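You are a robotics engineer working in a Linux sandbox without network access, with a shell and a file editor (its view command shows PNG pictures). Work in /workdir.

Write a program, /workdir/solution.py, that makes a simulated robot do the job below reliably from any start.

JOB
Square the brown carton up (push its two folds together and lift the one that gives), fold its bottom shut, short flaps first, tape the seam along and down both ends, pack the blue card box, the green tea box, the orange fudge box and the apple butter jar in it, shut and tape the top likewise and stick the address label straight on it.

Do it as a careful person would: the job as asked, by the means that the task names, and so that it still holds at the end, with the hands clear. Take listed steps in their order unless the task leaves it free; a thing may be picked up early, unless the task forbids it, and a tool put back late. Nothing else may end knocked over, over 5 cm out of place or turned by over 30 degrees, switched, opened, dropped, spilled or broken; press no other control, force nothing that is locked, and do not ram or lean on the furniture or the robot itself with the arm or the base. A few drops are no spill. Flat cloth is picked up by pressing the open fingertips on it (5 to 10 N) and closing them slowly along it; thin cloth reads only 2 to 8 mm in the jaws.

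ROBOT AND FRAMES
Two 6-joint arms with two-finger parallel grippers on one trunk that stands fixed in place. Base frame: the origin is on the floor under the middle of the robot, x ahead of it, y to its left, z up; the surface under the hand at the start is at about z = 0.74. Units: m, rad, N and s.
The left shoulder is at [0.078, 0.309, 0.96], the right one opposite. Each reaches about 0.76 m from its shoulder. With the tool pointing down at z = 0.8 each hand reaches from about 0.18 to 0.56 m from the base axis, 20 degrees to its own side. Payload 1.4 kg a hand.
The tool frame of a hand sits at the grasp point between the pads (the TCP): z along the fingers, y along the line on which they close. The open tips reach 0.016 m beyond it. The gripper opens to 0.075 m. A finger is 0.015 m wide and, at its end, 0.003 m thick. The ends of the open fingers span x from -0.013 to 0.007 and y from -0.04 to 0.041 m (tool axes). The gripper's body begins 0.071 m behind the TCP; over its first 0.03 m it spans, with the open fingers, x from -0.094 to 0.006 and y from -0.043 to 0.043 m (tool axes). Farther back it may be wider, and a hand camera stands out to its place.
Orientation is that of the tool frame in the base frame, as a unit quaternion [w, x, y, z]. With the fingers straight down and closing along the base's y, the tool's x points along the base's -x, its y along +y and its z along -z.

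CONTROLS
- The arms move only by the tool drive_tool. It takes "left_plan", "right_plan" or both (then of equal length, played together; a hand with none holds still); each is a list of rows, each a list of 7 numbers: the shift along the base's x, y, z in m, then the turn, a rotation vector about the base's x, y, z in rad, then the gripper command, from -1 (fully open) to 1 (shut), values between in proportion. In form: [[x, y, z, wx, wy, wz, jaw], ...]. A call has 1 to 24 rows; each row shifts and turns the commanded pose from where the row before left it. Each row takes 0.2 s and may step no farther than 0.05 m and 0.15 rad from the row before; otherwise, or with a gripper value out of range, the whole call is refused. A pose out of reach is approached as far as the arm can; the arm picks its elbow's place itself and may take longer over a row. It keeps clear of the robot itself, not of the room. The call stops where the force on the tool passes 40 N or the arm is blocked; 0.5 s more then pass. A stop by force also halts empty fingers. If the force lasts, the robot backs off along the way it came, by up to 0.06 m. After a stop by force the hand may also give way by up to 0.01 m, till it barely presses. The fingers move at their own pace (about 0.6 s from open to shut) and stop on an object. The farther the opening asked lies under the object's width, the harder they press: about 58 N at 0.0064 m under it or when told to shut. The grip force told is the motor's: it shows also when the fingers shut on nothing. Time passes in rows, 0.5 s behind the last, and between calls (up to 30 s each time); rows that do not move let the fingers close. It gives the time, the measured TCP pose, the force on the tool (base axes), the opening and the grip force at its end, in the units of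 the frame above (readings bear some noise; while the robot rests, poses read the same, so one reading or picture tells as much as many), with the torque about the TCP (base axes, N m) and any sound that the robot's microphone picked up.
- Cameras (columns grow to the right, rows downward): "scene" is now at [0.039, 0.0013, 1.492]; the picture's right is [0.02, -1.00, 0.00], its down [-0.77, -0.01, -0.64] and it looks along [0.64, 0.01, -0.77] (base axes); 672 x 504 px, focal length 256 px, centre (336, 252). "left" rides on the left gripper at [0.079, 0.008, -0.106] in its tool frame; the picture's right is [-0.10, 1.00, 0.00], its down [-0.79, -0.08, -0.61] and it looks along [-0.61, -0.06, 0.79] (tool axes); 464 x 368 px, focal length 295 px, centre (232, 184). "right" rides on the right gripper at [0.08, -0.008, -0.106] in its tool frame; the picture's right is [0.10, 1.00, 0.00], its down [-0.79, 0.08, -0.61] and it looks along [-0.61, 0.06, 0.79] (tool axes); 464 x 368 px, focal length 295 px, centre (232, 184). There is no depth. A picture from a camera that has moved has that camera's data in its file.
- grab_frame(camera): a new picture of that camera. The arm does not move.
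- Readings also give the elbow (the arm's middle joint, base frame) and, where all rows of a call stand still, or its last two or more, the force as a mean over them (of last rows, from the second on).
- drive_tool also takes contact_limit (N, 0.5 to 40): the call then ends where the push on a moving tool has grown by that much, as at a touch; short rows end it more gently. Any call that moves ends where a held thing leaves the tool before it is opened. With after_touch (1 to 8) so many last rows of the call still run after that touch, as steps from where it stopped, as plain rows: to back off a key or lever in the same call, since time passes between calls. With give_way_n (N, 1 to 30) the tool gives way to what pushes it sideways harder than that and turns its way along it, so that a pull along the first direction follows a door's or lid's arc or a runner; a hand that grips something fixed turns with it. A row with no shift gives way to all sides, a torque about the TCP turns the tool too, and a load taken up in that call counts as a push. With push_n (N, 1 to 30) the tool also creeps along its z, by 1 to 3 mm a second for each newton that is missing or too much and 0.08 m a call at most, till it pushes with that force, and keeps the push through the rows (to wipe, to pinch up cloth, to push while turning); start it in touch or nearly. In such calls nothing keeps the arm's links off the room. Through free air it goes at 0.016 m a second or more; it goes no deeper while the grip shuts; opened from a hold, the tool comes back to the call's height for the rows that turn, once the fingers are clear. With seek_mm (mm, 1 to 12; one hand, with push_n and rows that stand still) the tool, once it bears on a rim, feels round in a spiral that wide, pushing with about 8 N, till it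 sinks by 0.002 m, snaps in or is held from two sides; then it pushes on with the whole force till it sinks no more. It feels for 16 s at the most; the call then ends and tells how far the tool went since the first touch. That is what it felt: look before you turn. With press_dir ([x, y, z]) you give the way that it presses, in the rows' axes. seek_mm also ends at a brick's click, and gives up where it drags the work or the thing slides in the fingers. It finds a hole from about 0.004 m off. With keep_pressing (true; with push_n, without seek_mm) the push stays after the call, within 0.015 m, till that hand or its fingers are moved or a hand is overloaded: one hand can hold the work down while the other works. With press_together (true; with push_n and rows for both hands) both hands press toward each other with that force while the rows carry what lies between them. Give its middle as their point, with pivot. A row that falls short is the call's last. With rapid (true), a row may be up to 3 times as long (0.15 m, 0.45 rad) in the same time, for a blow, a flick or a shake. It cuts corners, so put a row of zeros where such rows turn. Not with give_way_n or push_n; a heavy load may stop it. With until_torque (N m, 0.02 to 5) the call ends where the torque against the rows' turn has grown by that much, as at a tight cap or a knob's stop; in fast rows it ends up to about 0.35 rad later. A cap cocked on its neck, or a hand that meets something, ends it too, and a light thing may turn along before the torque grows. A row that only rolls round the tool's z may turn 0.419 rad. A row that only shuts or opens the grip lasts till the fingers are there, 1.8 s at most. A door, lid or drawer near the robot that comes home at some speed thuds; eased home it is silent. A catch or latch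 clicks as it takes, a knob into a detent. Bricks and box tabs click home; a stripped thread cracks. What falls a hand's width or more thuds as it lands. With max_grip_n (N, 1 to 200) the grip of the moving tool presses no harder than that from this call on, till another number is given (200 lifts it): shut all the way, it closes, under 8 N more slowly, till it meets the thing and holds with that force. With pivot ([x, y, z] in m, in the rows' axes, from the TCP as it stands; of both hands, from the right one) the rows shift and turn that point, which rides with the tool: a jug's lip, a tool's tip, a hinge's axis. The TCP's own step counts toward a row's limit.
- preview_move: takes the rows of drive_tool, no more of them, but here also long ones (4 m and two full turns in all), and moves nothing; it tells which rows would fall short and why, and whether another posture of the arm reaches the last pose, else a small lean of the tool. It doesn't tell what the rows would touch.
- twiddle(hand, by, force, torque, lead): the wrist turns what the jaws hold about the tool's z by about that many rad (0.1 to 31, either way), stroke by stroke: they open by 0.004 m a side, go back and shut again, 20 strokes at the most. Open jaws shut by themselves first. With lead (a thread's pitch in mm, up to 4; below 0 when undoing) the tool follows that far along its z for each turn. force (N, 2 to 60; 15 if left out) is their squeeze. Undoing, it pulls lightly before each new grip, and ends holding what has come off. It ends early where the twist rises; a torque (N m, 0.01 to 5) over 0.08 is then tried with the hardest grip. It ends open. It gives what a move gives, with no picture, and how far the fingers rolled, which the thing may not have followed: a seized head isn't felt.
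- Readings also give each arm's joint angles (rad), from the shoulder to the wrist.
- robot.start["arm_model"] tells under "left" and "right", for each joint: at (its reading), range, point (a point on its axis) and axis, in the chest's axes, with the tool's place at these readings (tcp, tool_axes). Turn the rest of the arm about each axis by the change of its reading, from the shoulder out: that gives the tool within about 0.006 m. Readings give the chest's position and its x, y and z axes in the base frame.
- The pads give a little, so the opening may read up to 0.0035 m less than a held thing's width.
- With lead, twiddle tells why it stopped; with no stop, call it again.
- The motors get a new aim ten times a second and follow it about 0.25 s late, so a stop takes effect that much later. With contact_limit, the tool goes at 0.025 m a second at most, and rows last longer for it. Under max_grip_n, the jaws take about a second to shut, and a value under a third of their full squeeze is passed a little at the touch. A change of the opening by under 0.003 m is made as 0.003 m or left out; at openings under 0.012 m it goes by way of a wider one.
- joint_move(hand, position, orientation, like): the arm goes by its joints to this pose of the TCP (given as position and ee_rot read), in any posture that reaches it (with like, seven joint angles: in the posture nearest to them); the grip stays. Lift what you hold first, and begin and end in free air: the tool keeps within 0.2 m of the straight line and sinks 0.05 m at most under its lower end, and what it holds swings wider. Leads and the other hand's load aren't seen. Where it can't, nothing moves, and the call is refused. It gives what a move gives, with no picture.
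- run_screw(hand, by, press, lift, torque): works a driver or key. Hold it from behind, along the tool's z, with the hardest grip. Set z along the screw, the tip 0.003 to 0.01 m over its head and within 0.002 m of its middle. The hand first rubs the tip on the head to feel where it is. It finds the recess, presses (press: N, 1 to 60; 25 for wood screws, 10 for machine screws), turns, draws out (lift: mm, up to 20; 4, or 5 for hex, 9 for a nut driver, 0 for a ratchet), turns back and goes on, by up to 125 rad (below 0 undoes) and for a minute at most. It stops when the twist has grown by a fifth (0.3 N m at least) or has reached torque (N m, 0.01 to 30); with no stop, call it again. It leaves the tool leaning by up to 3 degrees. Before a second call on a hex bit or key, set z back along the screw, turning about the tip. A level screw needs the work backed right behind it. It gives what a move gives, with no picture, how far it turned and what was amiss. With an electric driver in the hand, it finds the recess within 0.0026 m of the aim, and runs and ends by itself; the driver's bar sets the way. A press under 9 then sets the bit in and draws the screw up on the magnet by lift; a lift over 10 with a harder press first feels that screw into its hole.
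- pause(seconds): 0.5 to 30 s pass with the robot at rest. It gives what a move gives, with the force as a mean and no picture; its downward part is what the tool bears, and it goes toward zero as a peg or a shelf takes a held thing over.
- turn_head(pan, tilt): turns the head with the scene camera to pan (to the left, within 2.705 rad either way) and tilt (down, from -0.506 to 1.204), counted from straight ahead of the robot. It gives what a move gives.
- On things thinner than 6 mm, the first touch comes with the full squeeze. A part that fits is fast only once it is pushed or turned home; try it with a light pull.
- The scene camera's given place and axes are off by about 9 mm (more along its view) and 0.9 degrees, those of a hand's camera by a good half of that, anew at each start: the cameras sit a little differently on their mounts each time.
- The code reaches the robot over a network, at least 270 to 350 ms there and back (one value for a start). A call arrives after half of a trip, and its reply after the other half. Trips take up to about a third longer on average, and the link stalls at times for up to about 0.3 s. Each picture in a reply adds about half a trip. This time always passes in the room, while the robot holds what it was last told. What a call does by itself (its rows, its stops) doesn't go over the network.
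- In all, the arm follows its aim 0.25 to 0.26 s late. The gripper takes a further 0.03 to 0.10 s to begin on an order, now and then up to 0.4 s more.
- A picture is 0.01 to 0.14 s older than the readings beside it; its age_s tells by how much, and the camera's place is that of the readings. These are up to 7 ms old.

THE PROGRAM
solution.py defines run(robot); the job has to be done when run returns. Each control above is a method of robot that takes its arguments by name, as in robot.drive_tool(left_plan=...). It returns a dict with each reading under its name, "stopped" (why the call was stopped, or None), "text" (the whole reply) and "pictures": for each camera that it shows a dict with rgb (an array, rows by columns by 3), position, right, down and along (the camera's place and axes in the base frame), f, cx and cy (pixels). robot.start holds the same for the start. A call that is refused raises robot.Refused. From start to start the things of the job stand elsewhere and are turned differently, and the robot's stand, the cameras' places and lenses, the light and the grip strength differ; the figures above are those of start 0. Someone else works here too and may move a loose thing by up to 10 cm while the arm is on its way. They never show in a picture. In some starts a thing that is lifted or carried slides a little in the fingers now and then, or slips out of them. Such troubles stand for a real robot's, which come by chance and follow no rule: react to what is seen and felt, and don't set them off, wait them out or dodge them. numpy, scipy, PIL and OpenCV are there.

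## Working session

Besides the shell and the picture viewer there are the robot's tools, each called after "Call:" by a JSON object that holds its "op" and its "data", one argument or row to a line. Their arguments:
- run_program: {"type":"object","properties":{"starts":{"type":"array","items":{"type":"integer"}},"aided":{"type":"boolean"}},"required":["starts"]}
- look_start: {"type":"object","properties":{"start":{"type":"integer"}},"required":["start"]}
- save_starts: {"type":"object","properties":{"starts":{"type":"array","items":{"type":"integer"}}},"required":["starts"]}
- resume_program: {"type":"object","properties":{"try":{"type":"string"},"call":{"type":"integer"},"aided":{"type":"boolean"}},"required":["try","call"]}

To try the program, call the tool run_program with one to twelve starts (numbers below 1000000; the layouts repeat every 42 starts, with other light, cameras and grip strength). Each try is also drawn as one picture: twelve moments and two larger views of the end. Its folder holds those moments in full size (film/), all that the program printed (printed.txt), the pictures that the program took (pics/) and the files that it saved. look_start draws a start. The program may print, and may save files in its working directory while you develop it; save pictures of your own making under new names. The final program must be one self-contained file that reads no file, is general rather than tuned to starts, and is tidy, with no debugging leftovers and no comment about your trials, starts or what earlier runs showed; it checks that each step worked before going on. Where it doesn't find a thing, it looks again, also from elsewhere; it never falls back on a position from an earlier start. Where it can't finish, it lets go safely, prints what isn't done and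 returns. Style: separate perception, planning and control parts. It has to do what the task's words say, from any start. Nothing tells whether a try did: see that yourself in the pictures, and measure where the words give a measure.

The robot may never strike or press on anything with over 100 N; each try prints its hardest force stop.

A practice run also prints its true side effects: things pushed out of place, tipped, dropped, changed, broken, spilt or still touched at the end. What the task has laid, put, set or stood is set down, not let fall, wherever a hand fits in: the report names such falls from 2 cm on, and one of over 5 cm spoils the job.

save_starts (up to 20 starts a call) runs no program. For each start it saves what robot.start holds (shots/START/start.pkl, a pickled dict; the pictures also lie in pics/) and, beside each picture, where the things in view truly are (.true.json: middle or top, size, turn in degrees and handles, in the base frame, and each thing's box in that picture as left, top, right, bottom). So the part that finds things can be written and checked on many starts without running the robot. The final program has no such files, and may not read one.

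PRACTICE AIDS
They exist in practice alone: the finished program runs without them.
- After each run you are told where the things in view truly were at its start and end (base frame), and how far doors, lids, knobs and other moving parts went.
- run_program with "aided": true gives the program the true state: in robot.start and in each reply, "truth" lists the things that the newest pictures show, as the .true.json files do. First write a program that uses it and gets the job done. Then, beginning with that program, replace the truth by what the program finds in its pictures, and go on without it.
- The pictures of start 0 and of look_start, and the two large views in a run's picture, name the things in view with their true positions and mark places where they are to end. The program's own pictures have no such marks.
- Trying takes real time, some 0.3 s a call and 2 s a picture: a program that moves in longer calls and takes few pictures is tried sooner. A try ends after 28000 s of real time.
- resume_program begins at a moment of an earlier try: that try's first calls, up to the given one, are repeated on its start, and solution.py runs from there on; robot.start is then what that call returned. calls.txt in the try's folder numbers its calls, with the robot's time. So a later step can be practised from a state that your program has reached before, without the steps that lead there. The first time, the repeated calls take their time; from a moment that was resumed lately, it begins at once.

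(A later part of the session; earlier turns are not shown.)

```bash
cd /workdir && cat src/10_geometry.py src/20_robot.py src/30_things.py
```

```text
"""Erect a flat carton, tape its bottom, pack four goods, tape its top and label it.

Parts: geometry, robot model, things, perception, planning, control, the job.
Units are m, N and s; joint angles are in rad and all other angles in degrees.
A carton's frame has x pointing away from the robot, y along the seam to the left, z up.
"""
import itertools
from dataclasses import dataclass, field, replace

import cv2
import numpy as np
from scipy.optimize import least_squares
from scipy.spatial import cKDTree
from scipy.spatial.transform import Rotation


class Setback(Exception):
    """A step did not go as it should; it may be tried again."""


# ======================================================================================
# Geometry
# ======================================================================================

def V(*values):
    return np.array(values, float)


UP = V(0, 0, 1)
NIL = V(0, 0, 0)
TABLE_Z = 0.74


def axis_turn(axis, degrees):
    """Rotation matrices about a base axis, one for each angle given."""
    angle = np.radians(degrees)
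    i, j = (axis + 1) % 3, (axis + 2) % 3
    turn = np.zeros(np.shape(angle) + (3, 3))
    turn[..., axis, axis] = 1
    turn[..., i, i] = turn[..., j, j] = np.cos(angle)
    turn[..., j, i], turn[..., i, j] = np.sin(angle), -np.sin(angle)
    return turn


def Rx(degrees):
    return axis_turn(0, degrees)


def Ry(degrees):
    return axis_turn(1, degrees)


def Rz(degrees):
    return axis_turn(2, degrees)


def turn_of(vector):
    return Rotation.from_rotvec(vector).as_matrix()


def turn_between(first, second):
    """Rotation vector, in base axes, that takes the first orientation to the second."""
    return Rotation.from_matrix(second @ np.swapaxes(first, -1, -2)).as_rotvec()


def turned(turn, vector):
    return np.einsum('...ij,...j->...i', turn, vector)


def vectors(x, y, z):
    return np.stack(np.broadcast_arrays(x, y, z), -1).astype(float)


def length(vector):
    return np.linalg.norm(vector, axis=-1)


def sind(degrees):
    return np.sin(np.radians(degrees))


def cosd(degrees):
    return np.cos(np.radians(degrees))


def heading(vector):
    return np.degrees(np.arctan2(vector[..., 1], vector[..., 0]))


def wrapped(degrees, period=360):
    return (degrees + period / 2) % period - period / 2


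@dataclass
class Frame:
    """An origin and three axes, or a stack of them."""
    origin: np.ndarray
    axes: np.ndarray

    @staticmethod
    def level(x, y, yaw, z=TABLE_Z):
        return Frame(vectors(x, y, z), Rz(yaw))

    def at(self, x, y, z):
        return self.place(vectors(x, y, z))

    def along(self, x, y, z):
        return turned(self.axes, vectors(x, y, z))

    def place(self, points):
        return self.origin + turned(self.axes, points)

    def local(self, points):
        return (points - self.origin) @ self.axes

    def child(self, offset, turn=np.eye(3)):
        return Frame(self.place(offset), self.axes @ turn)

    def box(self, low, high):
        return Box(self.place(np.add(low, high) / 2), self.axes, np.abs(np.subtract(high, low)) / 2)


BASE = Frame(NIL, np.eye(3))
CORNERS = np.array(list(itertools.product((-1, 1), repeat=3)), float)


@dataclass
class Box(Frame):
    half: np.ndarray

    def corners(self):
        return self.place(CORNERS * self.half)

    def distance(self, points):
        """Signed distance of points from the box."""
        beyond = np.abs(self.local(points)) - self.half
        x, y, z = np.moveaxis(beyond, -1, 0)
        depth = np.maximum(np.maximum(x, y), z)
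        outside = np.maximum(beyond, 0)
        return np.sqrt(np.einsum('...i,...i', outside, outside)) + np.minimum(depth, 0)

    def points(self, spacing):
        """A grid that fills the box."""
        lines = [np.linspace(-half, half, int(2 * half / spacing + 1.9)) if half > 0.002 else [0]
                 for half in self.half]
        return self.place(np.array(list(itertools.product(*lines)), float))


# ======================================================================================
# Robot model
# ======================================================================================

DOWN = np.diag([-1.0, 1.0, -1.0])       # fingers down, closing along y, camera toward the robot
TIP = V(0, 0, 0.016)                    # fingertips in the tool frame
OPEN = 0.075
PLATFORM = BASE.box((-0.3, -0.45, 0.6), (0.16, 0.45, 0.893))
TRUNK = BASE.box((-0.1, -0.07, 0.8), (0.07, 0.07, 1.6))

# Balls round one half of a hand: x, y, z, radius and the share of the opening added to y.
HALF_HAND = np.array(
    [(0, .001, .013, .004, .5), (-.002, .003, -.003, .007, .5), (-.004, .005, -.022, .01, .5),
     (-.005, .009, -.042, .012, .5), (-.028, .008, -.048, .012, .5), (-.006, .011, -.06, .013, .5),
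     (-.035, .011, -.062, .012, .5), (-.062, .011, -.066, .01, .5)]
    + [ball for x in (-.009, -.044, -.079)
       for ball in ((x, .03, -.086, .017, 0), (x, .016, -.08, .012, .5))])
HAND = np.vstack([np.stack([HALF_HAND, HALF_HAND * (1, -1, 1, 1, -1)], 1).reshape(-1, 5),
                  [(-.044, 0, -.115, .032, 0), (-.044, 0, -.15, .032, 0), (.085, 0, -.11, .022, 0),
                   (.045, 0, -.115, .009, 0), (.015, 0, -.115, .009, 0)]])
# The ends of the shut fingers: back and front edge, half the thickness and z of some sections.
SECTIONS = [np.array([(x, y, z) for x in (back, front) for y in (-half, half)])
            for back, front, half, z in ((-.005, .005, .002, .016), (-.011, .006, .004, .006),
                                         (-.028, .006, .011, -.019), (-.058, .006, .02, -.045))]
SHUT_FINGERS = [np.vstack(pair) for pair in zip(SECTIONS, SECTIONS[1:])]
FINGER_BALLS = 8                        # the first balls of HAND cover the ends of the fingers


class Arm:
    """Kinematics and bulk of one arm; every method also takes stacks of poses.

    Joints are told as the motors read them. The links stand otherwise, by their sag and by errors
    (of each joint's zero, then of the arm's place) that are found by calibration.
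    """

    LOW = V(-2.583, -1.536, 0.035, -1.536, 0.035, -2.059)
    HIGH = V(3.019, 2.059, 3.054, 1.536, 3.107, 2.059)
    STIFFNESS = V(80, 80, 80, 10, 10, 10)
    FLEX = V(0, 0.0008, 0.0009, 0.007, 0.017, 0)
    UPPER, FORE, CRANK, LINK = 0.264, np.hypot(0.245, 0.06), np.arctan2(0.06, 0.245), 0.074
    WRIST_TO_TCP = V(0.0439, 0, 0.1663)
    PARKED = V(-1.5, -0.4, 1.95, 0.9, np.pi / 2, 0)

    def __init__(self, name, side):
        self.name, self.side = name, side
        self.root = V(0.06, 0.3 * side, 0.96)
        self.errors = np.zeros(9)

    def sag(self, joints):
        _, lift, bend, nod, sway, _ = np.moveaxis(joints, -1, 0)
        pitch = lift + bend + nod - np.pi / 2
        at_nod = np.cos(pitch) * (1.09 + 0.62 * np.sin(sway))
        at_bend = at_nod + 4.9 * np.sin(lift + bend - self.CRANK)
        return self.FLEX * np.stack([0 * lift, at_bend + 8.4 * np.sin(lift), at_bend, at_nod,
                                     0.62 * np.cos(sway) * np.sin(pitch), 0 * lift], -1)

    def chain(self, joints, errors=None):
        """TCP, tool axes, and a point on and the direction of each joint's axis."""
        errors = self.errors if errors is None else errors
        tcp, turn, points, axes = self.ideal(joints + errors[:6] + self.sag(joints))
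        return tcp + errors[6:], turn, points + errors[6:], axes

    def ideal(self, joints):
        """The chain as the robot reckons it."""
        swing, lift, bend, nod, sway, roll = np.moveaxis(joints, -1, 0)[..., None]
        out = turned(Rz(np.degrees(-self.side * swing[..., 0])), V(1, 0, 0))
        across = np.cross(UP, out)
        shoulder = self.root + 0.02 * out
        elbow = shoulder + self.UPPER * (np.sin(lift) * out + np.cos(lift) * UP)
        fore = lift + bend - self.CRANK
        knuckle = elbow + self.FORE * (np.sin(fore) * out + np.cos(fore) * UP)
        pitch = lift + bend + nod - np.pi / 2
        link, top = np.cos(pitch) * out - np.sin(pitch) * UP, np.sin(pitch) * out + np.cos(pitch) * UP
        wrist = knuckle + self.LINK * link
        z = np.sin(sway) * link - self.side * np.cos(sway) * across
        x = -np.cos(roll) * top - self.side * np.sin(roll) * np.cross(top, z)
        turn = np.stack([x, np.cross(z, x), z], -1)
        points = np.stack([self.root + 0 * out, shoulder, elbow, knuckle, wrist, wrist], -2)
        axes = np.stack([-self.side * UP + 0 * out, across, across, across,
                         self.side * top, -self.side * z], -2)
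        return wrist + turn @ self.WRIST_TO_TCP, turn, points, axes

    def solve(self, tcp, turn):
        """Joint angles for a pose, and their margin from the limits (below 0: out of reach)."""
        wrist = tcp - turn @ self.WRIST_TO_TCP - self.root - self.errors[6:]
        swing = np.arctan2(wrist[..., 1], wrist[..., 0])
        out = vectors(np.cos(swing), np.sin(swing), 0)
        x, z = turn[..., 0], turn[..., 2]
        sway = np.arcsin(np.clip((z * np.cross(UP, out)).sum(-1), -1, 1))
        pitch = np.arctan2(-z[..., 2], (z * out).sum(-1))
        far = length(wrist[..., :2]) - 0.02 - self.LINK * np.cos(pitch)
        high = wrist[..., 2] + self.LINK * np.sin(pitch)
        span = np.hypot(far, high)
        cosine = (span ** 2 - self.UPPER ** 2 - self.FORE ** 2) / (2 * self.UPPER * self.FORE)
        bend = np.arccos(np.clip(cosine, -1, 1))
        lift = np.arctan2(far, high) - np.arctan2(self.FORE * np.sin(bend),
                                                  self.UPPER + self.FORE * np.cos(bend))
        top = out * np.sin(pitch)[..., None] + UP * np.cos(pitch)[..., None]
        roll = np.arctan2((x * np.cross(top, z)).sum(-1), -(x * top).sum(-1))
        joints = np.stack([-self.side * swing, lift, bend + self.CRANK,
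                           pitch - lift - bend - self.CRANK + np.pi / 2,
                           np.pi / 2 + self.side * sway, -self.side * roll], -1)
        joints = joints - self.errors[:6] - self.sag(joints)
        margin = np.minimum(joints - self.LOW, self.HIGH - joints).min(-1)
        margin = np.minimum(margin, (self.UPPER + self.FORE - 0.004 - span) * 10)
        return joints, np.minimum(margin, (length(wrist[..., :2]) - 0.08) * 5)

    def jacobian(self, joints, spot):
        """Shift of a spot on the tool for each joint (6 by 3)."""
        tcp, turn, points, axes = self.chain(joints)
        return np.cross(axes, (tcp + turn @ spot)[..., None, :] - points)

    def balls(self, joints, gap=0.0, held=None):
        """Centres and radii of balls round the hand, what it holds and the arm, in this order."""
        tcp, turn, points, axes = self.chain(joints)
        carried = HAND[:, :4] + np.outer(HAND[:, 4], V(0, gap, 0, 0))
        if held is not None:
            carried = np.vstack([carried, np.c_[held, np.full(len(held), 0.004)]])
        _, shoulder, elbow, knuckle, wrist, _ = np.moveaxis(points, -2, 0)
        bow = np.cross(knuckle - elbow, axes[..., 2, :]) * 0.055 / self.FORE
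        links = [wrist, (wrist + knuckle) / 2, knuckle, elbow]
        links += [elbow + (knuckle - elbow) * t + bow * (1 - t) for t in (0.15, 0.35, 0.55, 0.75)]
        links += [shoulder + (elbow - shoulder) * t for t in (0.5, 0.75)]
        centres = tcp[..., None, :] + carried[:, :3] @ np.swapaxes(turn, -1, -2)
        return (np.concatenate([centres, np.stack(links, -2)], -2),
                np.r_[carried[:, 3], 0.035, 0.035, 0.04, 0.05, [0.04] * 6])


LEFT, RIGHT = ARMS = Arm('left', 1), Arm('right', -1)


def other(arm):
    return RIGHT if arm is LEFT else LEFT


# ======================================================================================
# Things
# ======================================================================================

def disc(radius, *heights):
    angles = np.arange(0, 360, 22.5)
    return np.vstack([vectors(radius * cosd(angles), radius * sind(angles), z) for z in heights])


@dataclass(frozen=True)
class Thing:
    """Something that stands on the table: boxes give its bulk, hulls its outline in a picture."""
    x: float
    y: float
    yaw: float

    @property
    def frame(self):
        return Frame.level(self.x, self.y, self.yaw)

    def boxes(self):
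        raise NotImplementedError

    def hulls(self):
        return [box.corners() for box in self.boxes()]

    def holes(self):
        return []

    def points(self, spacing=0.04):
        return np.vstack([box.points(spacing) for box in self.boxes()])

    def apart(self, other):
        return np.hypot(self.x - other.x, self.y - other.y)

    def toward(self, other, shares):
        """Frames on the way to the place of another."""
        return Frame.level(self.x + (other.x - self.x) * shares, self.y + (other.y - self.y) * shares,
                           self.yaw + (other.yaw - self.yaw) * shares)


@dataclass(frozen=True)
class Table(Thing):
    """Its frame lies in the middle of the near edge."""
    DEPTH, WIDTH = 0.65, 1.2

    def boxes(self):
        return [self.frame.box((0, -self.WIDTH / 2, -0.03), (self.DEPTH, self.WIDTH / 2, 0))]

    def hulls(self):
        return [self.boxes()[0].corners()[1::2]]

    def inset(self, points):
        """How far points lie within the edges."""
        x, y, _ = np.moveaxis(self.frame.local(points), -1, 0)
        return np.min([x, self.DEPTH - x, self.WIDTH / 2 - np.abs(y)], 0)


@dataclass(frozen=True)
class Leaflet(Thing):
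    """A board that leans away from the robot; its frame lies on its foot."""
    WIDTH, HEIGHT, LEAN = 0.42, 0.297, 28

    def boxes(self):
        return [self.frame.child(NIL, Ry(self.LEAN)).box((-0.004, -self.WIDTH / 2, 0),
                                                         (0.05, self.WIDTH / 2, self.HEIGHT))]

    def hulls(self):
        return [self.frame.child(NIL, Ry(self.LEAN)).box((0, -self.WIDTH / 2, 0),
                                                         (0, self.WIDTH / 2, self.HEIGHT)).corners()]


LABEL = V(0.114, 0.076, 0)


@dataclass(frozen=True)
class Feeder(Thing):
    """The label lies on top and juts out toward the frame's -x."""
    name = 'label feeder'
    HEIGHT, LABEL_AT = 0.075, -0.026

    def boxes(self):
        return [self.frame.box((-0.056, -0.057, 0), (0.056, 0.057, self.HEIGHT)), self.label()]

    def label(self):
        return Box(self.frame.at(self.LABEL_AT, 0, self.HEIGHT), self.frame.axes, LABEL / 2)

    def hulls(self):
        return [self.boxes()[0].corners()]

    def holes(self):
        return [self.label().corners()]


@dataclass(frozen=True)
class Good(Thing):
    name: str
    size: tuple
    tint: tuple                         # log of red over green and of green over blue
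    tolerance: tuple                    # spread in hue and least share of the tint's strength
    round: bool = False
    z: float = TABLE_Z

    @property
    def frame(self):
        return Frame.level(self.x, self.y, self.yaw, self.z)

    def boxes(self):
        long, wide, high = self.size
        return [self.frame.box((-long / 2, -wide / 2, 0), (long / 2, wide / 2, high))]

    def hulls(self):
        """Of the jar, only the lid."""
        long, _, high = self.size
        return [self.frame.place(disc(long / 2, high - 0.011, high))] if self.round else super().hulls()


GOODS = [Good(0, 0, 0, 'blue card box', (0.09, 0.058, 0.02), (-0.33, -0.55), (0.5, 0.3)),
         Good(0, 0, 0, 'green tea box', (0.1, 0.052, 0.038), (-0.42, 0.46), (0.5, 0.22)),
         Good(0, 0, 0, 'orange fudge box', (0.075, 0.048, 0.03), (0.62, 0.8), (0.4, 0.5)),
         Good(0, 0, 0, 'apple butter jar', (0.048, 0.048, 0.048), (0.17, 0.63), (0.27, 0.4), round=True)]


@dataclass(frozen=True)
class Gun(Thing):
    """The tape gun on its side; its frame lies under the roller, with x from handle to roller."""
    name = 'tape gun'
    ROLL = V(-0.117, 0.056, 0)
    HANDLE = 0.022                      # its width in the jaws
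    MIDDLE = 0.029                      # height of the tape's and the handle's middle
    WEIGHT, CENTRE = 4.5, V(-0.155, 0.05, MIDDLE)

    def handle(self):
        return self.frame.box((-0.294, 0.02, 0.013), (-0.175, 0.045, 0.045))

    def boxes(self):
        return [self.handle(), self.frame.box((-0.12, -0.013, 0), (0.013, 0.035, 0.056)),
                *[self.frame.child(self.ROLL, Rz(yaw)).box((-0.056, -0.03, 0), (0.056, 0.03, 0.058))
                  for yaw in (0, 60, 120)]]

    def hulls(self):
        """Only the red parts: handle and hub."""
        return [self.handle().corners(), self.frame.place(self.ROLL + disc(0.038, 0.056))]


@dataclass(frozen=True)
class Carton(Thing):
    """The carton, lying on a long wall or standing on one end, with its frame on the table.

    The lead end faces the robot or is up. Flap angles count inward from straight on; those of the
    lead end are, as it stands, the near, right, far and left flap's.
    """
    standing: bool = False
    shear: float = 2.0                  # angle between the walls: 0 flat, 90 square
    near: float = 0.0
    right: float = 0.0
    far: float = 0.0
    left: float = 0.0
    tail_shut: bool = False

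    name = 'carton'
    LONG, WIDE, WALL, FLAP, CARD = 0.2234, 0.1634, 0.101, 0.08, 0.0035

    @property
    def rim(self):
        """Frame in the middle of the upper flaps' hinges, as the carton stands."""
        return self.frame.child(V(0, 0, self.WALL + (2 * self.CARD if self.tail_shut else self.FLAP + 0.001)))

    def panels(self):
        """The four corners of each wall, then of each lead flap, then of each open tail flap."""
        slant = self.WIDE * V(sind(self.shear), -cosd(self.shear), 0)
        first = V(0, self.LONG / 2, 0) - (slant / 2 if self.standing else 0)
        ring = first + np.array([NIL, V(0, -self.LONG, 0), V(0, -self.LONG, 0) + slant, slant])
        start, end = ring, np.roll(ring, -1, 0)
        inward = np.cross(UP, end - start) / length(end - start)[:, None]
        angles = V(self.near, self.right, self.far, self.left)[:, None]
        sunk = V(0, 0.004, 0, 0.004)[:, None] * UP
        reach = self.FLAP * (cosd(angles) * UP + sind(angles) * inward)

        def strip(low, high):
            return np.stack([start + low, end + low, end + high, start + high], 1)
        quads = [strip(-self.WALL * UP, NIL), strip(-sunk, reach - sunk)]
        if not self.tail_shut:
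            quads.append(strip(-self.WALL * UP, sunk - (self.WALL + self.FLAP) * UP))
        elif self.standing:
            quads[0] = strip(-(self.WALL + self.CARD) * UP, NIL)
        if self.standing:
            return self.rim.place(np.concatenate(quads))
        return self.frame.child(V(-self.WALL / 2, 0, self.CARD), Ry(-90)).place(np.concatenate(quads))

    def hulls(self):
        panels = self.panels()
        return [*panels, panels[:4, 0] if self.tail_shut else panels[8:, 2]]

    def boxes(self):
        boxes = []
        for a, b, _, d in self.panels():
            u, v = (b - a) / length(b - a), (d - a) / length(d - a)
            boxes.append(Box((b + d) / 2, np.c_[u, v, np.cross(u, v)],
                             V(length(b - a), length(d - a), self.CARD) / 2))
        return boxes


@dataclass
class Scene:
    """What is known to be where."""
    table: Table
    leaflet: Leaflet
    brown_print: np.ndarray             # points of the leaflet that could be taken for the carton
    feeder: Feeder = None
    gun: Gun = None
    carton: Carton = None
    goods: dict = field(default_factory=dict)

    def things(self, *without):
        things = [self.leaflet, self.feeder, self.gun, self.carton, *self.goods.values()]
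        return [thing for thing in things if thing and not any(thing is out for out in without)]

    def room(self, *without):
        return Room([box for thing in self.things(*without) for box in thing.boxes()], self.table.boxes())
```

```bash
cd /workdir && cat src/50_planning.py src/65_places.py src/hook.py e_job.py build.py
```

```text
# ======================================================================================
# Planning: paths, reach and clearance
# ======================================================================================

@dataclass
class Path:
    """Course of one spot of a hand, with the tool's axes, the opening and the push at each key.

    Arrays with one more leading axis hold variants of the same course.
    """
    arm: Arm
    points: np.ndarray
    turns: np.ndarray
    gaps: np.ndarray = 0.0
    pushes: np.ndarray = (0, 0, 0)
    spot: np.ndarray = tuple(TIP)
    held: np.ndarray = None             # points, in the tool frame, of what the hand holds

    def __post_init__(self):
        self.spot = np.asarray(self.spot, float)
        shape = np.broadcast_shapes((1,), np.shape(self.points)[:-1], np.shape(self.turns)[:-2],
                                    np.shape(self.gaps), np.shape(self.pushes)[:-1])
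        for name, tail in (('points', (3,)), ('turns', (3, 3)), ('gaps', ()), ('pushes', (3,))):
            setattr(self, name, np.broadcast_to(np.asarray(getattr(self, name), float), shape + tail))

    def __len__(self):
        return len(self.points)

    def __getitem__(self, keys):
        return replace(self, points=self.points[keys], turns=self.turns[keys],
                       gaps=self.gaps[keys], pushes=self.pushes[keys])

    def __add__(self, later):
        """This course and then a later one, both told by the later one's spot."""
        first = replace(self, points=self.tcp() + self.turns @ later.spot)
        return replace(later, **{name: np.concatenate([getattr(first, name), getattr(later, name)])
                                 for name in ('points', 'turns', 'gaps', 'pushes')})

    def tcp(self):
        return self.points - self.turns @ self.spot

    def shifted(self, shift, **changes):
        return replace(self, points=self.points + shift, **changes)

    def within(self, frame):
        """The course, told in a frame or in one frame for each key, in the base frame."""
        return replace(self, points=frame.place(self.points), turns=frame.axes @ self.turns,
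                       pushes=turned(frame.axes, self.pushes))

    def joints(self):
        return self.arm.solve(self.tcp(), self.turns)

    def aims(self):
        """Joint angles to command so that the soft joints give the pushes, and their margin."""
        joints, margin = self.joints()
        if self.pushes.any():
            joints = joints + turned(self.arm.jacobian(joints, self.spot), self.pushes) / Arm.STIFFNESS
            margin = np.minimum(margin, np.minimum(joints - Arm.LOW, Arm.HIGH - joints).min(-1))
        return joints, margin

    def steps(self, step):
        """How many rows each leg between two keys needs."""
        return np.ceil(np.max([length(np.diff(self.points, axis=0)) / step,
                               length(turn_between(self.turns[:-1], self.turns[1:])) / min(0.13, 8 * step),
                               length(np.diff(self.pushes, axis=0)) / 2.5,
                               np.ones(len(self) - 1)], 0) - 1e-6).astype(int)

    def divided(self, counts):
        """The course after its first key, with each leg cut into so many equal parts."""
        leg = np.repeat(np.arange(len(counts)), counts)
        part = np.concatenate([np.arange(1, n + 1) / n for n in counts])[:, None]
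        swing = turn_between(self.turns[leg], self.turns[leg + 1]) * part

        def between(values):
            return values[leg] + (values[leg + 1] - values[leg]) * part
        return replace(self, points=between(self.points), turns=turn_of(swing) @ self.turns[leg],
                       gaps=between(self.gaps[:, None])[:, 0], pushes=between(self.pushes))

    def swept(self):
        """Balls (x, y, z, radius) that the arm fills along the course."""
        centres, radii = self.arm.balls(self.joints()[0], self.gaps.max(), self.held)
        return np.c_[centres.reshape(-1, 3), np.tile(radii, len(self))]


@dataclass
class Room:
    """What an arm has to keep clear of. Finger ends and held things may meet the touched boxes."""
    boxes: list
    touched: list
    balls: list = ()                    # of the other arm: a radius and a tree of centres for each size

    MARGIN = 0.03

    def holding(self, *boxes):
        return replace(self, boxes=[*self.boxes, *boxes])

    def touching(self, *boxes):
        return replace(self, touched=[*self.touched, *boxes])

    def beside(self, *paths):
        """The room with the other arm on the given paths."""
        balls = np.vstack([np.empty((0, 4))] + [path.swept() for path in paths])
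        sizes = np.ceil(balls[:, 3] / 0.0045) * 0.0045
        return replace(self, balls=[(balls[sizes == size, 3].max(), cKDTree(balls[sizes == size, :3]))
                                    for size in np.unique(sizes)])

    def space(self, points):
        """How far points stay from what may not be touched."""
        return np.min([box.distance(points) for box in (PLATFORM, *self.boxes)], 0)

    def clearance(self, arm, joints, gap=0.0, held=None):
        centres, radii = arm.balls(joints, gap, held)
        shy = np.ones(len(radii), bool)
        shy[:FINGER_BALLS] = shy[len(HAND):len(radii) - 10] = False
        least = np.full(centres.shape[:-2], 1.0)
        for boxes, some in (([PLATFORM, TRUNK, *self.boxes], slice(None)), (self.touched, shy)):
            for box in boxes:
                least = np.minimum(least, (box.distance(centres[..., some, :]) - radii[some]).min(-1))
        for radius, tree in self.balls:
            apart = tree.query(centres, distance_upper_bound=radius + 0.09)[0]
            least = np.minimum(least, (apart - radii).min(-1) - radius - 0.008)
        return least

    def route(self, arm, start, goal, gap, held):
        """Postures, ending with the goal, between which the arm can go straight in joint space."""
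        if self.touched:
            return replace(self.holding(*self.touched), touched=[]).route(arm, start, goal, gap, held)
        weights = V(0.4, 0.4, 0.3, 0.22, 0.18, 0.12)
        ends = np.array([start, goal])
        at_ends = self.clearance(arm, ends, gap, held) - 0.002

        def apart(first, second):
            return length((first - second) * weights)

        def free(first, second):
            first, second = np.broadcast_arrays(np.atleast_2d(first), np.atleast_2d(second))
            parts = np.linspace(0, 1, int(apart(first, second).max() / 0.02) + 3)[:, None]
            postures = first[:, None] + (second - first)[:, None] * parts
            wanted = np.minimum(self.MARGIN, (at_ends + 0.15 * apart(postures[..., None, :], ends)).min(-1))
            return (self.clearance(arm, postures, gap, held) >= wanted).all(-1)

        if free(start, goal)[0]:
            return [goal]
        random = np.random.default_rng(0)
        for spread in (0.25, 0.45, 0.7, 0.7):
            vias = start + (goal - start) * random.uniform(-0.2, 1.2, (160, 1)).clip(0, 1)
            vias = vias + spread * (random.normal(size=(160, 6)) - V(0, 0.6, 0.3, 0, 0, 0))
            vias = vias.clip(Arm.LOW + (0.1, 0.5, 0.5, 0.1, 0.4, 0.1), Arm.HIGH - (0.1, 0.1, 0.3, 0.1, 0.4, 0.1))
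            vias = vias[(arm.solve(*arm.chain(vias)[:2])[1] > 0.05)
                        & (self.clearance(arm, vias, gap, held) > self.MARGIN)][:60]
            if not len(vias):
                continue
            first, last = vias[free(start, vias)], vias[free(goal, vias)]
            ways = apart(start, first)[:, None] + apart(first[:, None], last) + apart(last, goal)
            i, j = np.unravel_index(np.argsort(ways, None)[:60], ways.shape)
            for k in np.flatnonzero(free(first[i], last[j]))[:1] if len(i) else ():
                return [first[i[k]], last[j[k]], goal]
        raise Setback(f'the {arm.name} arm finds no free way')


@dataclass
class Plan:
    """The paths of a step, what they cost, and the points through which its things are moved."""
    paths: list = field(default_factory=list)
    cost: float = 0.0
    moved: list = field(default_factory=list)

    def __iter__(self):
        return iter(self.paths)

    def __add__(self, other):
        return Plan(self.paths + other.paths, self.cost + other.cost, self.moved + other.moved)

    def swept(self):
        """Balls (x, y, z, radius) that arms and things fill in this step."""
        return np.vstack([path.swept() for path in self.paths]
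                         + [np.c_[points.reshape(-1, 3), np.zeros(points.size // 3)] for points in self.moved])


def choices(*values):
    """Every combination of the values given, as columns that broadcast against a path's keys."""
    return np.array(list(itertools.product(*values)), float).T[..., None]


def tightness(clearance):
    return np.where(clearance > 0, 6 * np.maximum(1 - clearance / Room.MARGIN, 0) ** 2, np.inf)


def choose(costs, *phases):
    """The variant that is best in reach, clearance and its own cost over phases of room and path."""
    arm = phases[0][1].arm
    margin = np.min([path.aims()[1].min(-1) for _, path in phases], 0)
    costs = np.ravel(costs) + 4 * np.maximum(1 - margin / 0.25, 0) ** 2
    order = [i for i in np.argsort(costs) if margin[i] > 0.02]
    choice, lowest = None, np.inf
    for some in (order[i:i + 12] for i in range(0, len(order), 12)):
        if costs[some[0]] >= lowest - 0.1:
            break
        clear = np.min([room.clearance(arm, path[some].joints()[0], path.gaps.max(), path.held).min(-1)
                        for room, path in phases], 0)
        total = costs[some] + tightness(clear)
        if total.min() < lowest:
            choice, lowest = some[total.argmin()], total.min()
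    if choice is None:
        raise Setback(f'the {arm.name} hand has no {"room" if order else "reach"} for the move')
    return Plan([path[choice] for _, path in phases], lowest)


def sweep(room, points):
    """The plan of moving a thing through the given points."""
    cost = float(tightness(room.space(points).min()))
    if cost == np.inf:
        raise Setback('there is no room to move the thing')
    return Plan([], cost, [points])


def cheapest(options, planner, compare=10):
    """The best option and its plan among the first few, by their own costs, that can be planned."""
    plans, trouble = [], Setback('there is no place for the move')
    for cost, option in sorted(options, key=lambda pair: pair[0]):
        try:
            plans.append((option, planner(option) + Plan(cost=cost)))
        except Setback as setback:
            trouble = setback
        if len(plans) == compare:
            break
    if not plans:
        raise trouble
    return min(plans, key=lambda pair: pair[1].cost)


def by_either_hand(planner):
    return cheapest([(0, arm) for arm in ARMS], planner)[1]


# ======================================================================================
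# Planning: where each step is done
# ======================================================================================

SHUT = dict(near=90.0, right=90.0, far=90.0, left=90.0)


def around(thing, xs, ys, yaws, scales=(0.05, 0.05, 15)):
    """Other places for a thing, each with a cost that grows with its distance."""
    return [(np.sum((V(x - thing.x, y - thing.y, yaw - thing.yaw) / scales) ** 2),
             replace(thing, x=x, y=y, yaw=yaw)) for x in xs for y in ys for yaw in yaws]


def resting(table, points, least):
    if table.inset(points).min() < least:
        raise Setback('the place is too near the table\'s edge')


def plan_sealing(carton, table, room):
    """Closing and taping the upper end of the standing carton."""
    resting(table, carton.panels()[:4].reshape(-1, 3), -0.005)
    plan = sweep(room, carton.points())
    short = plan_short_flaps(carton, room)
    return plan + short + plan_long_flaps(carton, room, short.paths[2]) + plan_taping(carton, GUN_GRASP, room)


@dataclass
class Places:
    """The carton as it is to lie or stand for each stage, and the space that the work needs."""
    flat: Carton
    upturned: Carton
    lying: Carton
    upright: Carton
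    needed: np.ndarray

    def in_the_way(self, thing, margin=0.02):
        return min((box.distance(self.needed[:, :3]) - self.needed[:, 3]).min() for box in thing.boxes()) < margin


def choose_places(scene):
    """Places for all stages, as if the goods and the gun were out of the way."""
    table, start = scene.table, scene.carton
    loose = [start, scene.gun, *scene.goods.values()]
    room = scene.room(*loose)
    xs, ys = np.arange(0.345, 0.53, 0.015), np.arange(-0.25, -0.02, 0.02)

    def squaring(flat):
        resting(table, flat.frame.at(V(-0.146, -0.111), V(0, -0.29), 0), 0.012)
        plan = sweep(room, flat.points()) + plan_squaring(flat, room)
        plan += by_either_hand(lambda arm: plan_raising(arm, replace(flat, shear=90), upturned, room))
        return plan if flat is start else plan + plan_drag(start, flat, room)

    def turning(tube):
        resting(table, tube.frame.at(-0.131, V(-0.112, 0.112), 0), 0.008)
        return (plan_tumble(replace(upturned, **SHUT), tube, room)
                + by_either_hand(lambda arm: plan_raising(arm, tube, upright, room)))

    def at_bottom(carton):
        later = plan_tumble(replace(carton, **SHUT), Carton(0.48, -0.12, 5), Room([], []))
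        return plan_sealing(carton, table, room) + plan_wedging(carton, room) + Plan(cost=later.cost)

    def at_top(carton):
        later = (plan_stowing(GOODS[1], carton, room)
                 + plan_labelling(scene.feeder, replace(carton, **SHUT), scene.room(scene.feeder, *loose)))
        return plan_sealing(carton, table, room) + Plan(cost=later.cost)

    work = Carton(0.43, -0.13, 30, standing=True, shear=90)
    upturned, bottom = cheapest(around(work, xs, ys, (22, 28, 34, 40), (0.08, 0.08, 20)), at_bottom, 25)
    upright, top = cheapest(around(replace(work, tail_shut=True), xs, ys, (22, 28, 34, 40), (0.08, 0.08, 20)), at_top, 25)
    lying, turn = cheapest(around(Carton(0.46, -0.13, 10, shear=90, tail_shut=True), xs, ys, (-10, 0, 10, 20),
                                  (0.08, 0.08, 30)), turning, 15)
    options = around(replace(start, x=0.45, y=-0.14, yaw=0), xs, ys, range(-15, 16, 5), (0.1, 0.1, 25))
    flat, square = cheapest([(-1.5, start)] + options, squaring, 25)
    needed = (square + bottom + turn + top).swept()
    return Places(flat, upturned, lying, upright, needed[needed[:, 2] - needed[:, 3] < TABLE_Z + 0.09])


def plan_gun_parking(scene, places):
    """The nearest place for the gun where it is out of the way and can be taken up for taping."""
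    gun, room = scene.gun, scene.room(scene.gun)
    later = scene.room(scene.gun, scene.carton).holding(*places.upturned.boxes())

    def parking(target):
        resting(scene.table, target.frame.place(np.array([NIL, Gun.ROLL, Gun.CENTRE])), 0.04)
        if places.in_the_way(target):
            raise Setback('there is no place for the tape gun')
        plan = plan_gun_lift(target, later)
        return Plan(cost=plan.cost) + (Plan() if target is gun else plan_gun_slide(gun, target, room))
    options = around(gun, np.arange(0.4, 0.7, 0.025), np.arange(-0.66, -0.4, 0.025), range(10, 71, 10), (0.15, 0.15, 60))
    return cheapest([(-2, gun)] + options, parking)


def plan_clearing(good, scene, places):
    """The nearest place for a good that is out of the way, and the move there."""
    room = scene.room(good)

    def clearing(target):
        resting(scene.table, target.points(), 0.01)
        if places.in_the_way(target, 0.03) or room.space(target.points()).min() < 0.035:
            raise Setback(f'there is no place for the {good.name}')
        return by_either_hand(lambda arm: plan_move(arm, good, target, room))
    yaws = good.yaw + V(-90, -45, 0, 45, 90)
    return cheapest(around(good, np.arange(0.25, 0.62, 0.025), np.arange(-0.02, 0.46, 0.025), yaws,
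                           (0.2, 0.2, 120)), clearing, 6)


def plan_passing(good, scene):
    """A place from which the right hand can pack a good, and the move there."""
    room = scene.room(good)

    def passing(target):
        resting(scene.table, target.points(), 0.005)
        if room.space(target.points()).min() < 0.025:
            raise Setback(f'there is no place for the {good.name}')
        onward = Plan(cost=plan_packing(target, scene.carton, scene.room(good, scene.carton)).cost)
        return by_either_hand(lambda arm: plan_move(arm, good, target, room)) + onward
    yaws = good.yaw + np.arange(-90, 91, 30)
    return cheapest(around(replace(good, x=0.32, y=0.09), np.arange(0.24, 0.5, 0.025), np.arange(-0.04, 0.2, 0.025),
                           yaws, (0.08, 0.06, 150)), passing, 12)


import pickle,base64,zlib,time,io,traceback
np.set_printoptions(precision=1,suppress=True,linewidth=200)
CHECK=None; STOP=None; ORACLE=True; TRIES=1; TILT=''; PEEK=''; FINE=''
class Dev:
    def __init__(s,robot):
        s.robot=robot; s.start=robot.start; s.Refused=robot.Refused; s.n=CHECK[1] if CHECK else 0; s.log=[]; s.calls=[]; s.last=dict(robot.start); s.truth={}; s.note=''; s.checks={}; s.job=None
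    def __getattr__(s,name):
        def f(**k):
            r=getattr(s.robot,name)(**k); s.n+=1; s.last.update(r)
            if 'out of reach' in r.get('text',''): print(r['text'][:330])
            if r.get('truth'): s.truth={t['name']:t for t in r['truth']}
            s.calls.append((s.n,name,{a:b for a,b in r.items() if a not in('pictures','truth','text')},s.note))
            if name=='grab_frame':
                d={a:b for a,b in s.last.items() if a not in('pictures','arm_model','text')}; p=dict(r['pictures'][k['camera']])
                p['rgb']=cv2.imencode('.png',p['rgb'])[1]; d.update(pic=p,camera=k['camera'],n=s.n,note=s.note)
                if s.job: d['state']=dumps(dict(scene=s.job.eye.scene,unknowns=s.job.eye.calibration.unknowns,errors=[a.errors for a in ARMS],key=s.job.driver.key))
                s.log.append(d)
            return r
        return f
    def save(s):
        pickle.dump(s.log,open('log.pkl','wb')); pickle.dump(s.calls,open('calls.pkl','wb')); pickle.dump(s.checks,open('checks.pkl','wb'))
def dumps(obj):
    class P(pickle.Pickler):
        def persistent_id(s,o):
            if isinstance(o,Arm): return o.name.upper()
            if isinstance(o,Dev): return 'ROBOT'
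            if isinstance(o,type) and globals().get(o.__name__) is o and o.__module__==Arm.__module__: return o.__name__
    f=io.BytesIO(); P(f).dump(obj); return zlib.compress(f.getvalue())
def loads(blob):
    class U(pickle.Unpickler):
        def persistent_load(s,k): return globals()[k]
    return U(io.BytesIO(zlib.decompress(blob))).load()
def true_carton(T,like):
    sides=['back','right','front','left'] if like.tail_shut else ['front','right','back','left']; lead,tail=('top','bottom') if like.tail_shut else ('bottom','top')
    now=lambda k:T.get('brown carton '+k,{}).get('now'); ch={}
    if now('left wall') is not None: sh=now('left wall')
    elif now('back wall') is not None: sh=180-now('back wall')
    elif now('right wall') is not None: sh=now('right wall')
    else: sh=like.shear if not like.tail_shut else 90
    ch['shear']=180-sh if like.tail_shut else sh
    for k,s in zip(('near','right','far','left'),sides):
        if now(f'{s} {lead} flap') is not None: ch[k]=now(f'{s} {lead} flap')
    best=None
    for standing in(False,True):
        c=replace(like,standing=standing,**ch); o=replace(c,x=0,y=0,yaw=0); P=o.panels(); A=[];B=[]
        for i,s in enumerate(sides):
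            hinge=P[4+i,:2].mean(0); wall=P[i]; ax=wall[3]-wall[0]; ax=ax/length(ax); top=wall[2:].mean(0)
            for k,p in((f'{s} {lead} flap',hinge),(f'{s} {tail} flap',top-ax*(.101-.004*(i%2))),(f'{s} wall',top-ax*.0505)):
                t=T.get('brown carton '+k)
                if t: A.append(p); B.append(t['pivot'] if 'flap' in k else t['centre'])
        w=P[sides.index('front')]; ax=(w[3]-w[0])/length(w[3]-w[0]); mid=w[2:].mean(0)-ax*.0505; u=(w[1]-w[0])/length(w[1]-w[0]); I=T.get('brown carton inside')
        if 'brown carton' in T: A.append(mid); B.append(T['brown carton']['centre'])
        if len(A)<4 and I:
            p=mid+.0817*np.cross(ax,u)+.045*ax*(-1 if like.tail_shut else 1); yaw=like.yaw+wrapped(I['yaw']+90-like.yaw,180)
            for k in(-.1,.1): A.append(p+V(0,k,0)); B.append(I['top']+Rz(yaw)@V(0,k,0))
        elif len(A)==1:
            yaw=like.yaw+wrapped(T['brown carton']['yaw']+90-like.yaw,180); A=[mid+V(0,k,0) for k in(-.1,.1)]; B=[B[0]+Rz(yaw)@V(0,k,0) for k in(-.1,.1)]
        if len(A)<2: return None,9
        A,B=np.array(A),np.array(B); r=least_squares(lambda q:(Frame.level(*q,0).place(A)-B).ravel(),[like.x,like.y,like.yaw],x_scale=[1,1,300]); e=np.abs(r.fun).max()
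        if best is None or e<best[1]: best=replace(c,x=r.x[0],y=r.x[1],yaw=r.x[2]),e
        if standing and len(A)>3:
            R=Rotation.align_vectors(B-B.mean(0),A-A.mean(0))[0].as_matrix(); foot=B.mean(0)+R@(V(-.083,0,TABLE_Z)-A.mean(0)); global TILT
            TILT='ypr %d,%d,%d'%tuple(Rotation.from_matrix(R).as_euler('ZYX',degrees=True))+' foot %d,%d,%d'%tuple((foot-TABLE_Z*UP)*1000)
    return best
def true_thing(T,like):
    if isinstance(like,Good) and like.name in T: t=T[like.name]; return replace(like,x=t['centre'][0],y=t['centre'][1],yaw=0 if like.round else t['yaw'])
    if isinstance(like,Gun) and 'red tape gun' in T: t=T['red tape gun']; c=V(*t['centre'])+Rz(t['yaw'])@V(.1405,-.0495,0); return Gun(c[0],c[1],t['yaw'])
    if isinstance(like,Feeder) and 'address label' in T: t=T['address label']; c=V(*t['centre'])+Rz(t['yaw']+90)@V(.026,0,0); return Feeder(c[0],c[1],t['yaw']+90)
def brief(c): return '%.0f %.0f %.0f'%(c.x*1000,c.y*1000,c.yaw)+(' %s s%.0f [%.0f %.0f %.0f %.0f]'%('up' if c.standing else 'ly',c.shear,c.near,c.right,c.far,c.left) if isinstance(c,Carton) else '')
def diff(a,b): return 'none' if a is None else '%.0f,%.0f,%.0f'%((a.x-b.x)*1000,(a.y-b.y)*1000,wrapped(a.yaw-b.yaw,180))
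class DevEye(Eye):
    def thing(s,thing,view=None):
        try: seen=Eye.thing(s,thing,view)
        except Setback: seen=None
        t=true_thing(ROBOT.truth,thing)
        if t and (seen is None or seen.apart(t)>.006 or abs(wrapped(seen.yaw-t.yaw,180))>4 and not getattr(t,'round',0)): print(' ~',thing.name[:5],diff(seen,t))
        if seen is None and not(ORACLE and t): raise Setback('not seen')
        return t if ORACLE and t else seen
    def carton(s,shapes,view=None,**free):
        try: seen=Eye.carton(s,shapes,view,**free)
        except Setback: seen=None
        t,e=true_carton(ROBOT.truth,shapes[0])
        if t: print(' C',brief(t),'res%.0f'%(e*1000) if e>.004 else '','~',diff(seen,t),'s%.0f'%seen.shear if seen and free else '')
        if seen is None and not(ORACLE and t): raise Setback('not seen')
        if ORACLE and t:
            like=seen if seen and seen.standing==t.standing else shapes[0]
            s.scene.carton=replace(like,x=t.x,y=t.y,yaw=t.yaw,standing=t.standing,shear=t.shear if free else like.shear)
        return s.scene.carton
    def confirm(s,thing,arm=None):
        Eye.confirm(s,thing,arm)
        if isinstance(thing,Carton):
            t,e=true_carton(ROBOT.truth,thing)
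            if t: print(' c',brief(t),'res%.0f'%(e*1000) if e>.004 else '')
def peek(d,tag,arms):
    ROBOT.grab_frame(camera='scene'); S=ROBOT.job.scene; t,e=true_carton(ROBOT.truth,S.carton); W=S.carton.frame.axes
    o=' '.join(a.name[0]+str(np.int32(np.round(W.T@d.error(a)*1000))).replace(' ',',').replace(',,',',').replace(',,',',').replace('[,','[') for a in arms)
    print('  ',ROBOT.n,tag,o,(brief(t) if e<.012 else TILT) if t else '','res%.0f'%(e*1000) if t and .012>e>.004 else '',*extra(d),*d.heard[-1:]); 
def extra(d):
    T=ROBOT.truth; S=ROBOT.job.scene; rim=S.carton.rim
    if d.load[RIGHT] and 'red tape gun' in T:
        t=T['red tape gun']; G=d.pose(RIGHT).axes@GUN_GRASP.axes.T; v=V(*t['centre'])-t['handles'][0]; a=G@V(.0935,.017,0); G=turn_of(np.cross(a,v)/length(a)/length(v))@G
        c=true_carton(T,S.carton)[0]; rim=c.rim if c else rim; p=rim.local(V(*t['centre'])+G@V(.1405,-.0495,0))
        yield 'roller %d,%d,%d'%tuple(p*1000)+' off %d,%d,%d'%tuple(1000*rim.axes.T@(rim.place(p)-d.where(RIGHT,d.key[RIGHT].spot)))
    if ROBOT.note.startswith('pack'):
        t=T.get(ROBOT.note[9:])
        if t: yield 'good %d,%d,%d'%tuple(1000*S.carton.frame.local(V(*t['centre'])))+' y%d t%d'%(wrapped(t['yaw']-S.carton.yaw-90,180),t['tilt'])
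    if ROBOT.note.startswith('stick') and 'address label' in T:
        t=T['address label']; yield 'label %d,%d,%d'%tuple(1000*rim.local(V(*t['centre'])))+' y%d t%d'%(wrapped(t['yaw']-S.carton.yaw,180),t['tilt'])
def on(names): return any(ROBOT.note.startswith(k) for k in names.split(',') if k)
_follow,_command=Driver.follow,Driver.command
def follow(s,*paths,**k):
    import sys
    line=sys._getframe(1); s.inside=True
    try: _follow(s,*paths,**k)
    finally:
        s.inside=False
        if on(PEEK) and line.f_code.co_name!='relax': peek(s,([n for n,v in line.f_locals.items() if v is paths[0]]+['.'])[0],[p.arm for p in paths])
def command(s,paths,**k):
    _command(s,paths,**k)
    if on(FINE) and getattr(s,'inside',0): peek(s,'-',[p.arm for p in paths])
Driver.follow,Driver.command=follow,command
class DevJob(Job):
    def attempt(s,name,step):
        if s.skip and name!=s.skip: return True
        s.skip=None; ROBOT.note=name; s.driver.reading.pop('pictures',0); s.driver.reading.pop('truth',0); s.driver.reading.pop('arm_model',0)
        ROBOT.checks[name]=(ROBOT.n,dumps((s,[a.errors for a in ARMS])))
        if name==STOP: raise KeyboardInterrupt
        print('#',name,ROBOT.n,'%.0fs'%ROBOT.last['time']); s.TRIES=TRIES
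        return Job.attempt(s,name,step)
    def recover(s):
        if TRIES>1: Job.recover(s)
def run(robot):
    global ROBOT
    ROBOT=Dev(robot)
    if CHECK:
        job,errors=loads(base64.b64decode(CHECK[2])); job.skip=CHECK[0]
        for a,e in zip(ARMS,errors): a.errors=e
    else:
        job=DevJob(ROBOT); job.skip=None; job.eye=DevEye(job.driver)
    ROBOT.job=job
    try: job.run()
    except KeyboardInterrupt: pass
    except Exception: print(traceback.format_exc()[-900:])
    ROBOT.save()
"""build.py [dev_file [RUN STEP] [NAME=value ..]] : solution.py = src parts (+ dev hook, + checkpoint of an earlier run)"""
import sys,glob,base64,pickle
code=''.join(open(f).read() for f in sorted(glob.glob('/workdir/src/[0-9]*.py')))
open('/workdir/core.py','w').write(code+'\n\n'+open('/workdir/src/hook.py').read())
sets=[a for a in sys.argv[1:] if '=' in a]; args=[a for a in sys.argv[1:] if '=' not in a]
if args:
    code+='\n\n'+open('/workdir/src/hook.py').read()+open(args[0]).read()+'\n'+'\n'.join(sets)+'\n'
    if len(args)>1:
        d=sorted(glob.glob('/workdir/runs/%s*'%args[1]))[-1]; C=pickle.load(open(d+'/checks.pkl','rb'))
        name,=[k for k in C if k.startswith(args[2])]
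        n,blob=C[name]; code+='\nCHECK=(%r,%d,%r)\n'%(name,n,base64.b64encode(blob).decode()); print('resume',d.split('/')[-1],'call',n,len(blob))
open('/workdir/solution.py','w').write(code); compile(code,'s','exec')
```

```bash
cd /workdir && cat t_map.py why.py && python - <<'E'
import pickle,glob
for d in sorted(glob.glob('runs/05[6-9]*')+glob.glob('runs/06*')):
    try: print(d,{k:v[0] for k,v in pickle.load(open(d+'/checks.pkl','rb')).items()})
    except Exception as e: print(d,e)
E
sed -n 1,400p src/40_perception.py | head -0
```

```text
from core import *
import sys,time
np.set_printoptions(precision=3,suppress=True,linewidth=200)
room=Room([],Table(.15,-.2,0).boxes())
def closing(c): p=plan_short_flaps(c,room); return p+plan_long_flaps(c,room,p.paths[2])
S=lambda c,shut:replace(c,standing=True,shear=90,tail_shut=shut)
SH=dict(near=90,far=90,left=90,right=90)
def either(f): return cheapest([(0,a) for a in ARMS],f)[1]
F={'wedge':lambda c:plan_wedging(S(c,False),room),'sq':lambda c:plan_squaring(c,room),
 'raise1':lambda c:either(lambda a:plan_raising(replace(c,shear=90),Carton(.40,-.13,30),a,room)),
 'raise1to':lambda c:either(lambda a:plan_raising(Carton(.43,-.12,0,shear=90),c,a,room)),
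 'raise3':lambda c:either(lambda a:plan_raising(replace(c,shear=90,tail_shut=True),Carton(.40,-.13,30),a,room)),
 'close1':lambda c:closing(S(c,False)),'close2':lambda c:closing(S(c,True)),
 'tape1':lambda c:plan_taping(S(c,False),GUN_GRASP,room),'tape2':lambda c:plan_taping(S(c,True),GUN_GRASP,room),
 'pack':lambda c:sum((plan_packing(replace(g,x=c.x-.08,y=c.y+.24,yaw=120),S(c,True),room) for g in GOODS),Plan()),'label':lambda c:plan_labelling(Feeder(.6,.14,0),replace(S(c,True),**SH),room),
 'gun':lambda c:plan_gun_lift(Gun(c.x+.1,c.y-.4,c.yaw),room),
 'tumble':lambda c:plan_tumble(replace(S(c,False),**SH),Carton(.43,-.11,10),room),
 'tumbleto':lambda c:plan_tumble(replace(S(Carton(.40,-.13,30),False),**SH),c,room)}
def show(name,yaws,xs=np.arange(.33,.52,.03),ys=np.arange(-.04,-.26,-.03)):
    t=time.time(); print(name,'yaws',yaws,'y',ys)
    for x in xs:
        row=[]
        for yaw in yaws:
            for y in ys:
                try: row.append('%3.0f'%F[name](Carton(x,y,yaw)).cost)
                except Setback as e: e=str(e); row.append(' '+('l' if 'left' in e else 'r' if 'right' in e else 't')+('#' if 'room' in e else '.'))
            row.append(' |')
        print('%.2f'%x,''.join(row))
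    print('%.2f s each'%((time.time()-t)/len(xs)/len(ys)/len(yaws)))
if __name__=='__main__':
    for a in sys.argv[1:]:
        n,y=a.split(':'); show(n,eval(y+','))
import core
from core import *
_choose=core.choose
def explain(costs,*phases):
    arm=phases[0][1].arm
    M=np.array([p.aims()[1].min(-1) for _,p in phases]); m=M.min(0)
    ok=np.flatnonzero(m>.02)
    if not len(ok):
        i=m.argmax(); k=M[:,i].argmin(); q,mm=phases[k][1][i].aims(); j=mm.argmin()
        print(arm.name,'no reach: best variant',i,'phase',k,'key',j,'margin %.2f'%m[i],q[j].round(2)); return _choose(costs,*phases)
    C=np.array([r.clearance(arm,p[ok].joints()[0],p.gaps.max(),p.held).min(-1) for r,p in phases]); c=C.min(0)
    tot=np.ravel(costs)[ok]+4*np.maximum(1-m[ok]/.25,0)**2+np.where(c>0,tightness(c),100-c*100)
    n=tot.argmin(); i=ok[n]; k=C[:,n].argmin(); r,p=phases[k]; p=p[i]; q=p.joints()[0]; j=r.clearance(arm,q,p.gaps.max(),p.held).argmin()
    ce,ra=arm.balls(q[j],p.gaps.max(),p.held); best=(9,)
    for name,B,skip in(('fix',[PLATFORM,TRUNK],0),('box',r.boxes,0),('touch',r.touched,1)):
        for b,box in enumerate(B):
            d=box.distance(ce)-ra
            if skip: d[:FINGER_BALLS]=9; d[len(HAND):-10]=9
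            best=min(best,(round(d.min(),3),name,b,int(d.argmin())))
    for rad,tree in r.balls:
        d=tree.query(ce)[0]-ra-rad-.008; best=min(best,(round(d.min(),3),'arm',0,int(d.argmin())))
    b=best[3]; ball=HAND[b,:3] if b<len(HAND) else 'held' if b<len(ra)-10 else 'link%d'%(b-len(ra)+10)
    print(arm.name,'variant',LAST[:,i,0],'of',len(ok),'own %.1f margin %.2f (ph %d)'%(np.ravel(costs)[i],m[i],M[:,i].argmin()),'phase',k,'key',j,float(best[0]),best[1:3],ball)
    return _choose(costs,*phases)
_choices=core.choices
def ch(*v):
    global LAST; LAST=_choices(*v); return LAST
def on(): core.choose=explain; core.choices=ch
def off(): core.choose=_choose; core.choices=_choices
if __name__=='__main__':
    import sys,t_map; on()
    for a in sys.argv[1:]:
        n,c=a.split(':'); print('--',a)
        try: print('cost %.1f'%t_map.F[n](Carton(*eval(c))).cost)
        except Setback as e: print(e)
runs/056_start12 [Errno 2] No such file or directory: 'runs/056_start12/checks.pkl'
runs/056_start17 [Errno 2] No such file or directory: 'runs/056_start17/checks.pkl'
runs/056_start22 [Errno 2] No such file or directory: 'runs/056_start22/checks.pkl'
runs/056_start29 [Errno 2] No such file or directory: 'runs/056_start29/checks.pkl'
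runs/056_start32 [Errno 2] No such file or directory: 'runs/056_start32/checks.pkl'
runs/056_start36 [Errno 2] No such file or directory: 'runs/056_start36/checks.pkl'
runs/057_start17 [Errno 2] No such file or directory: 'runs/057_start17/checks.pkl'
runs/058_start19 {'find the things': 0, 'make room': 49, 'bring the carton within reach': 66, 'square the carton': 67, 'stand it bottom up': 105}
runs/059_start19 {'stand it bottom up': 105, 'fold the bottom shut': 125}
runs/060_start19 {'stand it bottom up': 105, 'fold the bottom shut': 132}
runs/061_start19 {'stand it bottom up': 105, 'fold the bottom shut': 133}
runs/062_start19 {'stand it bottom up': 105, 'fold the bottom shut': 135}
```

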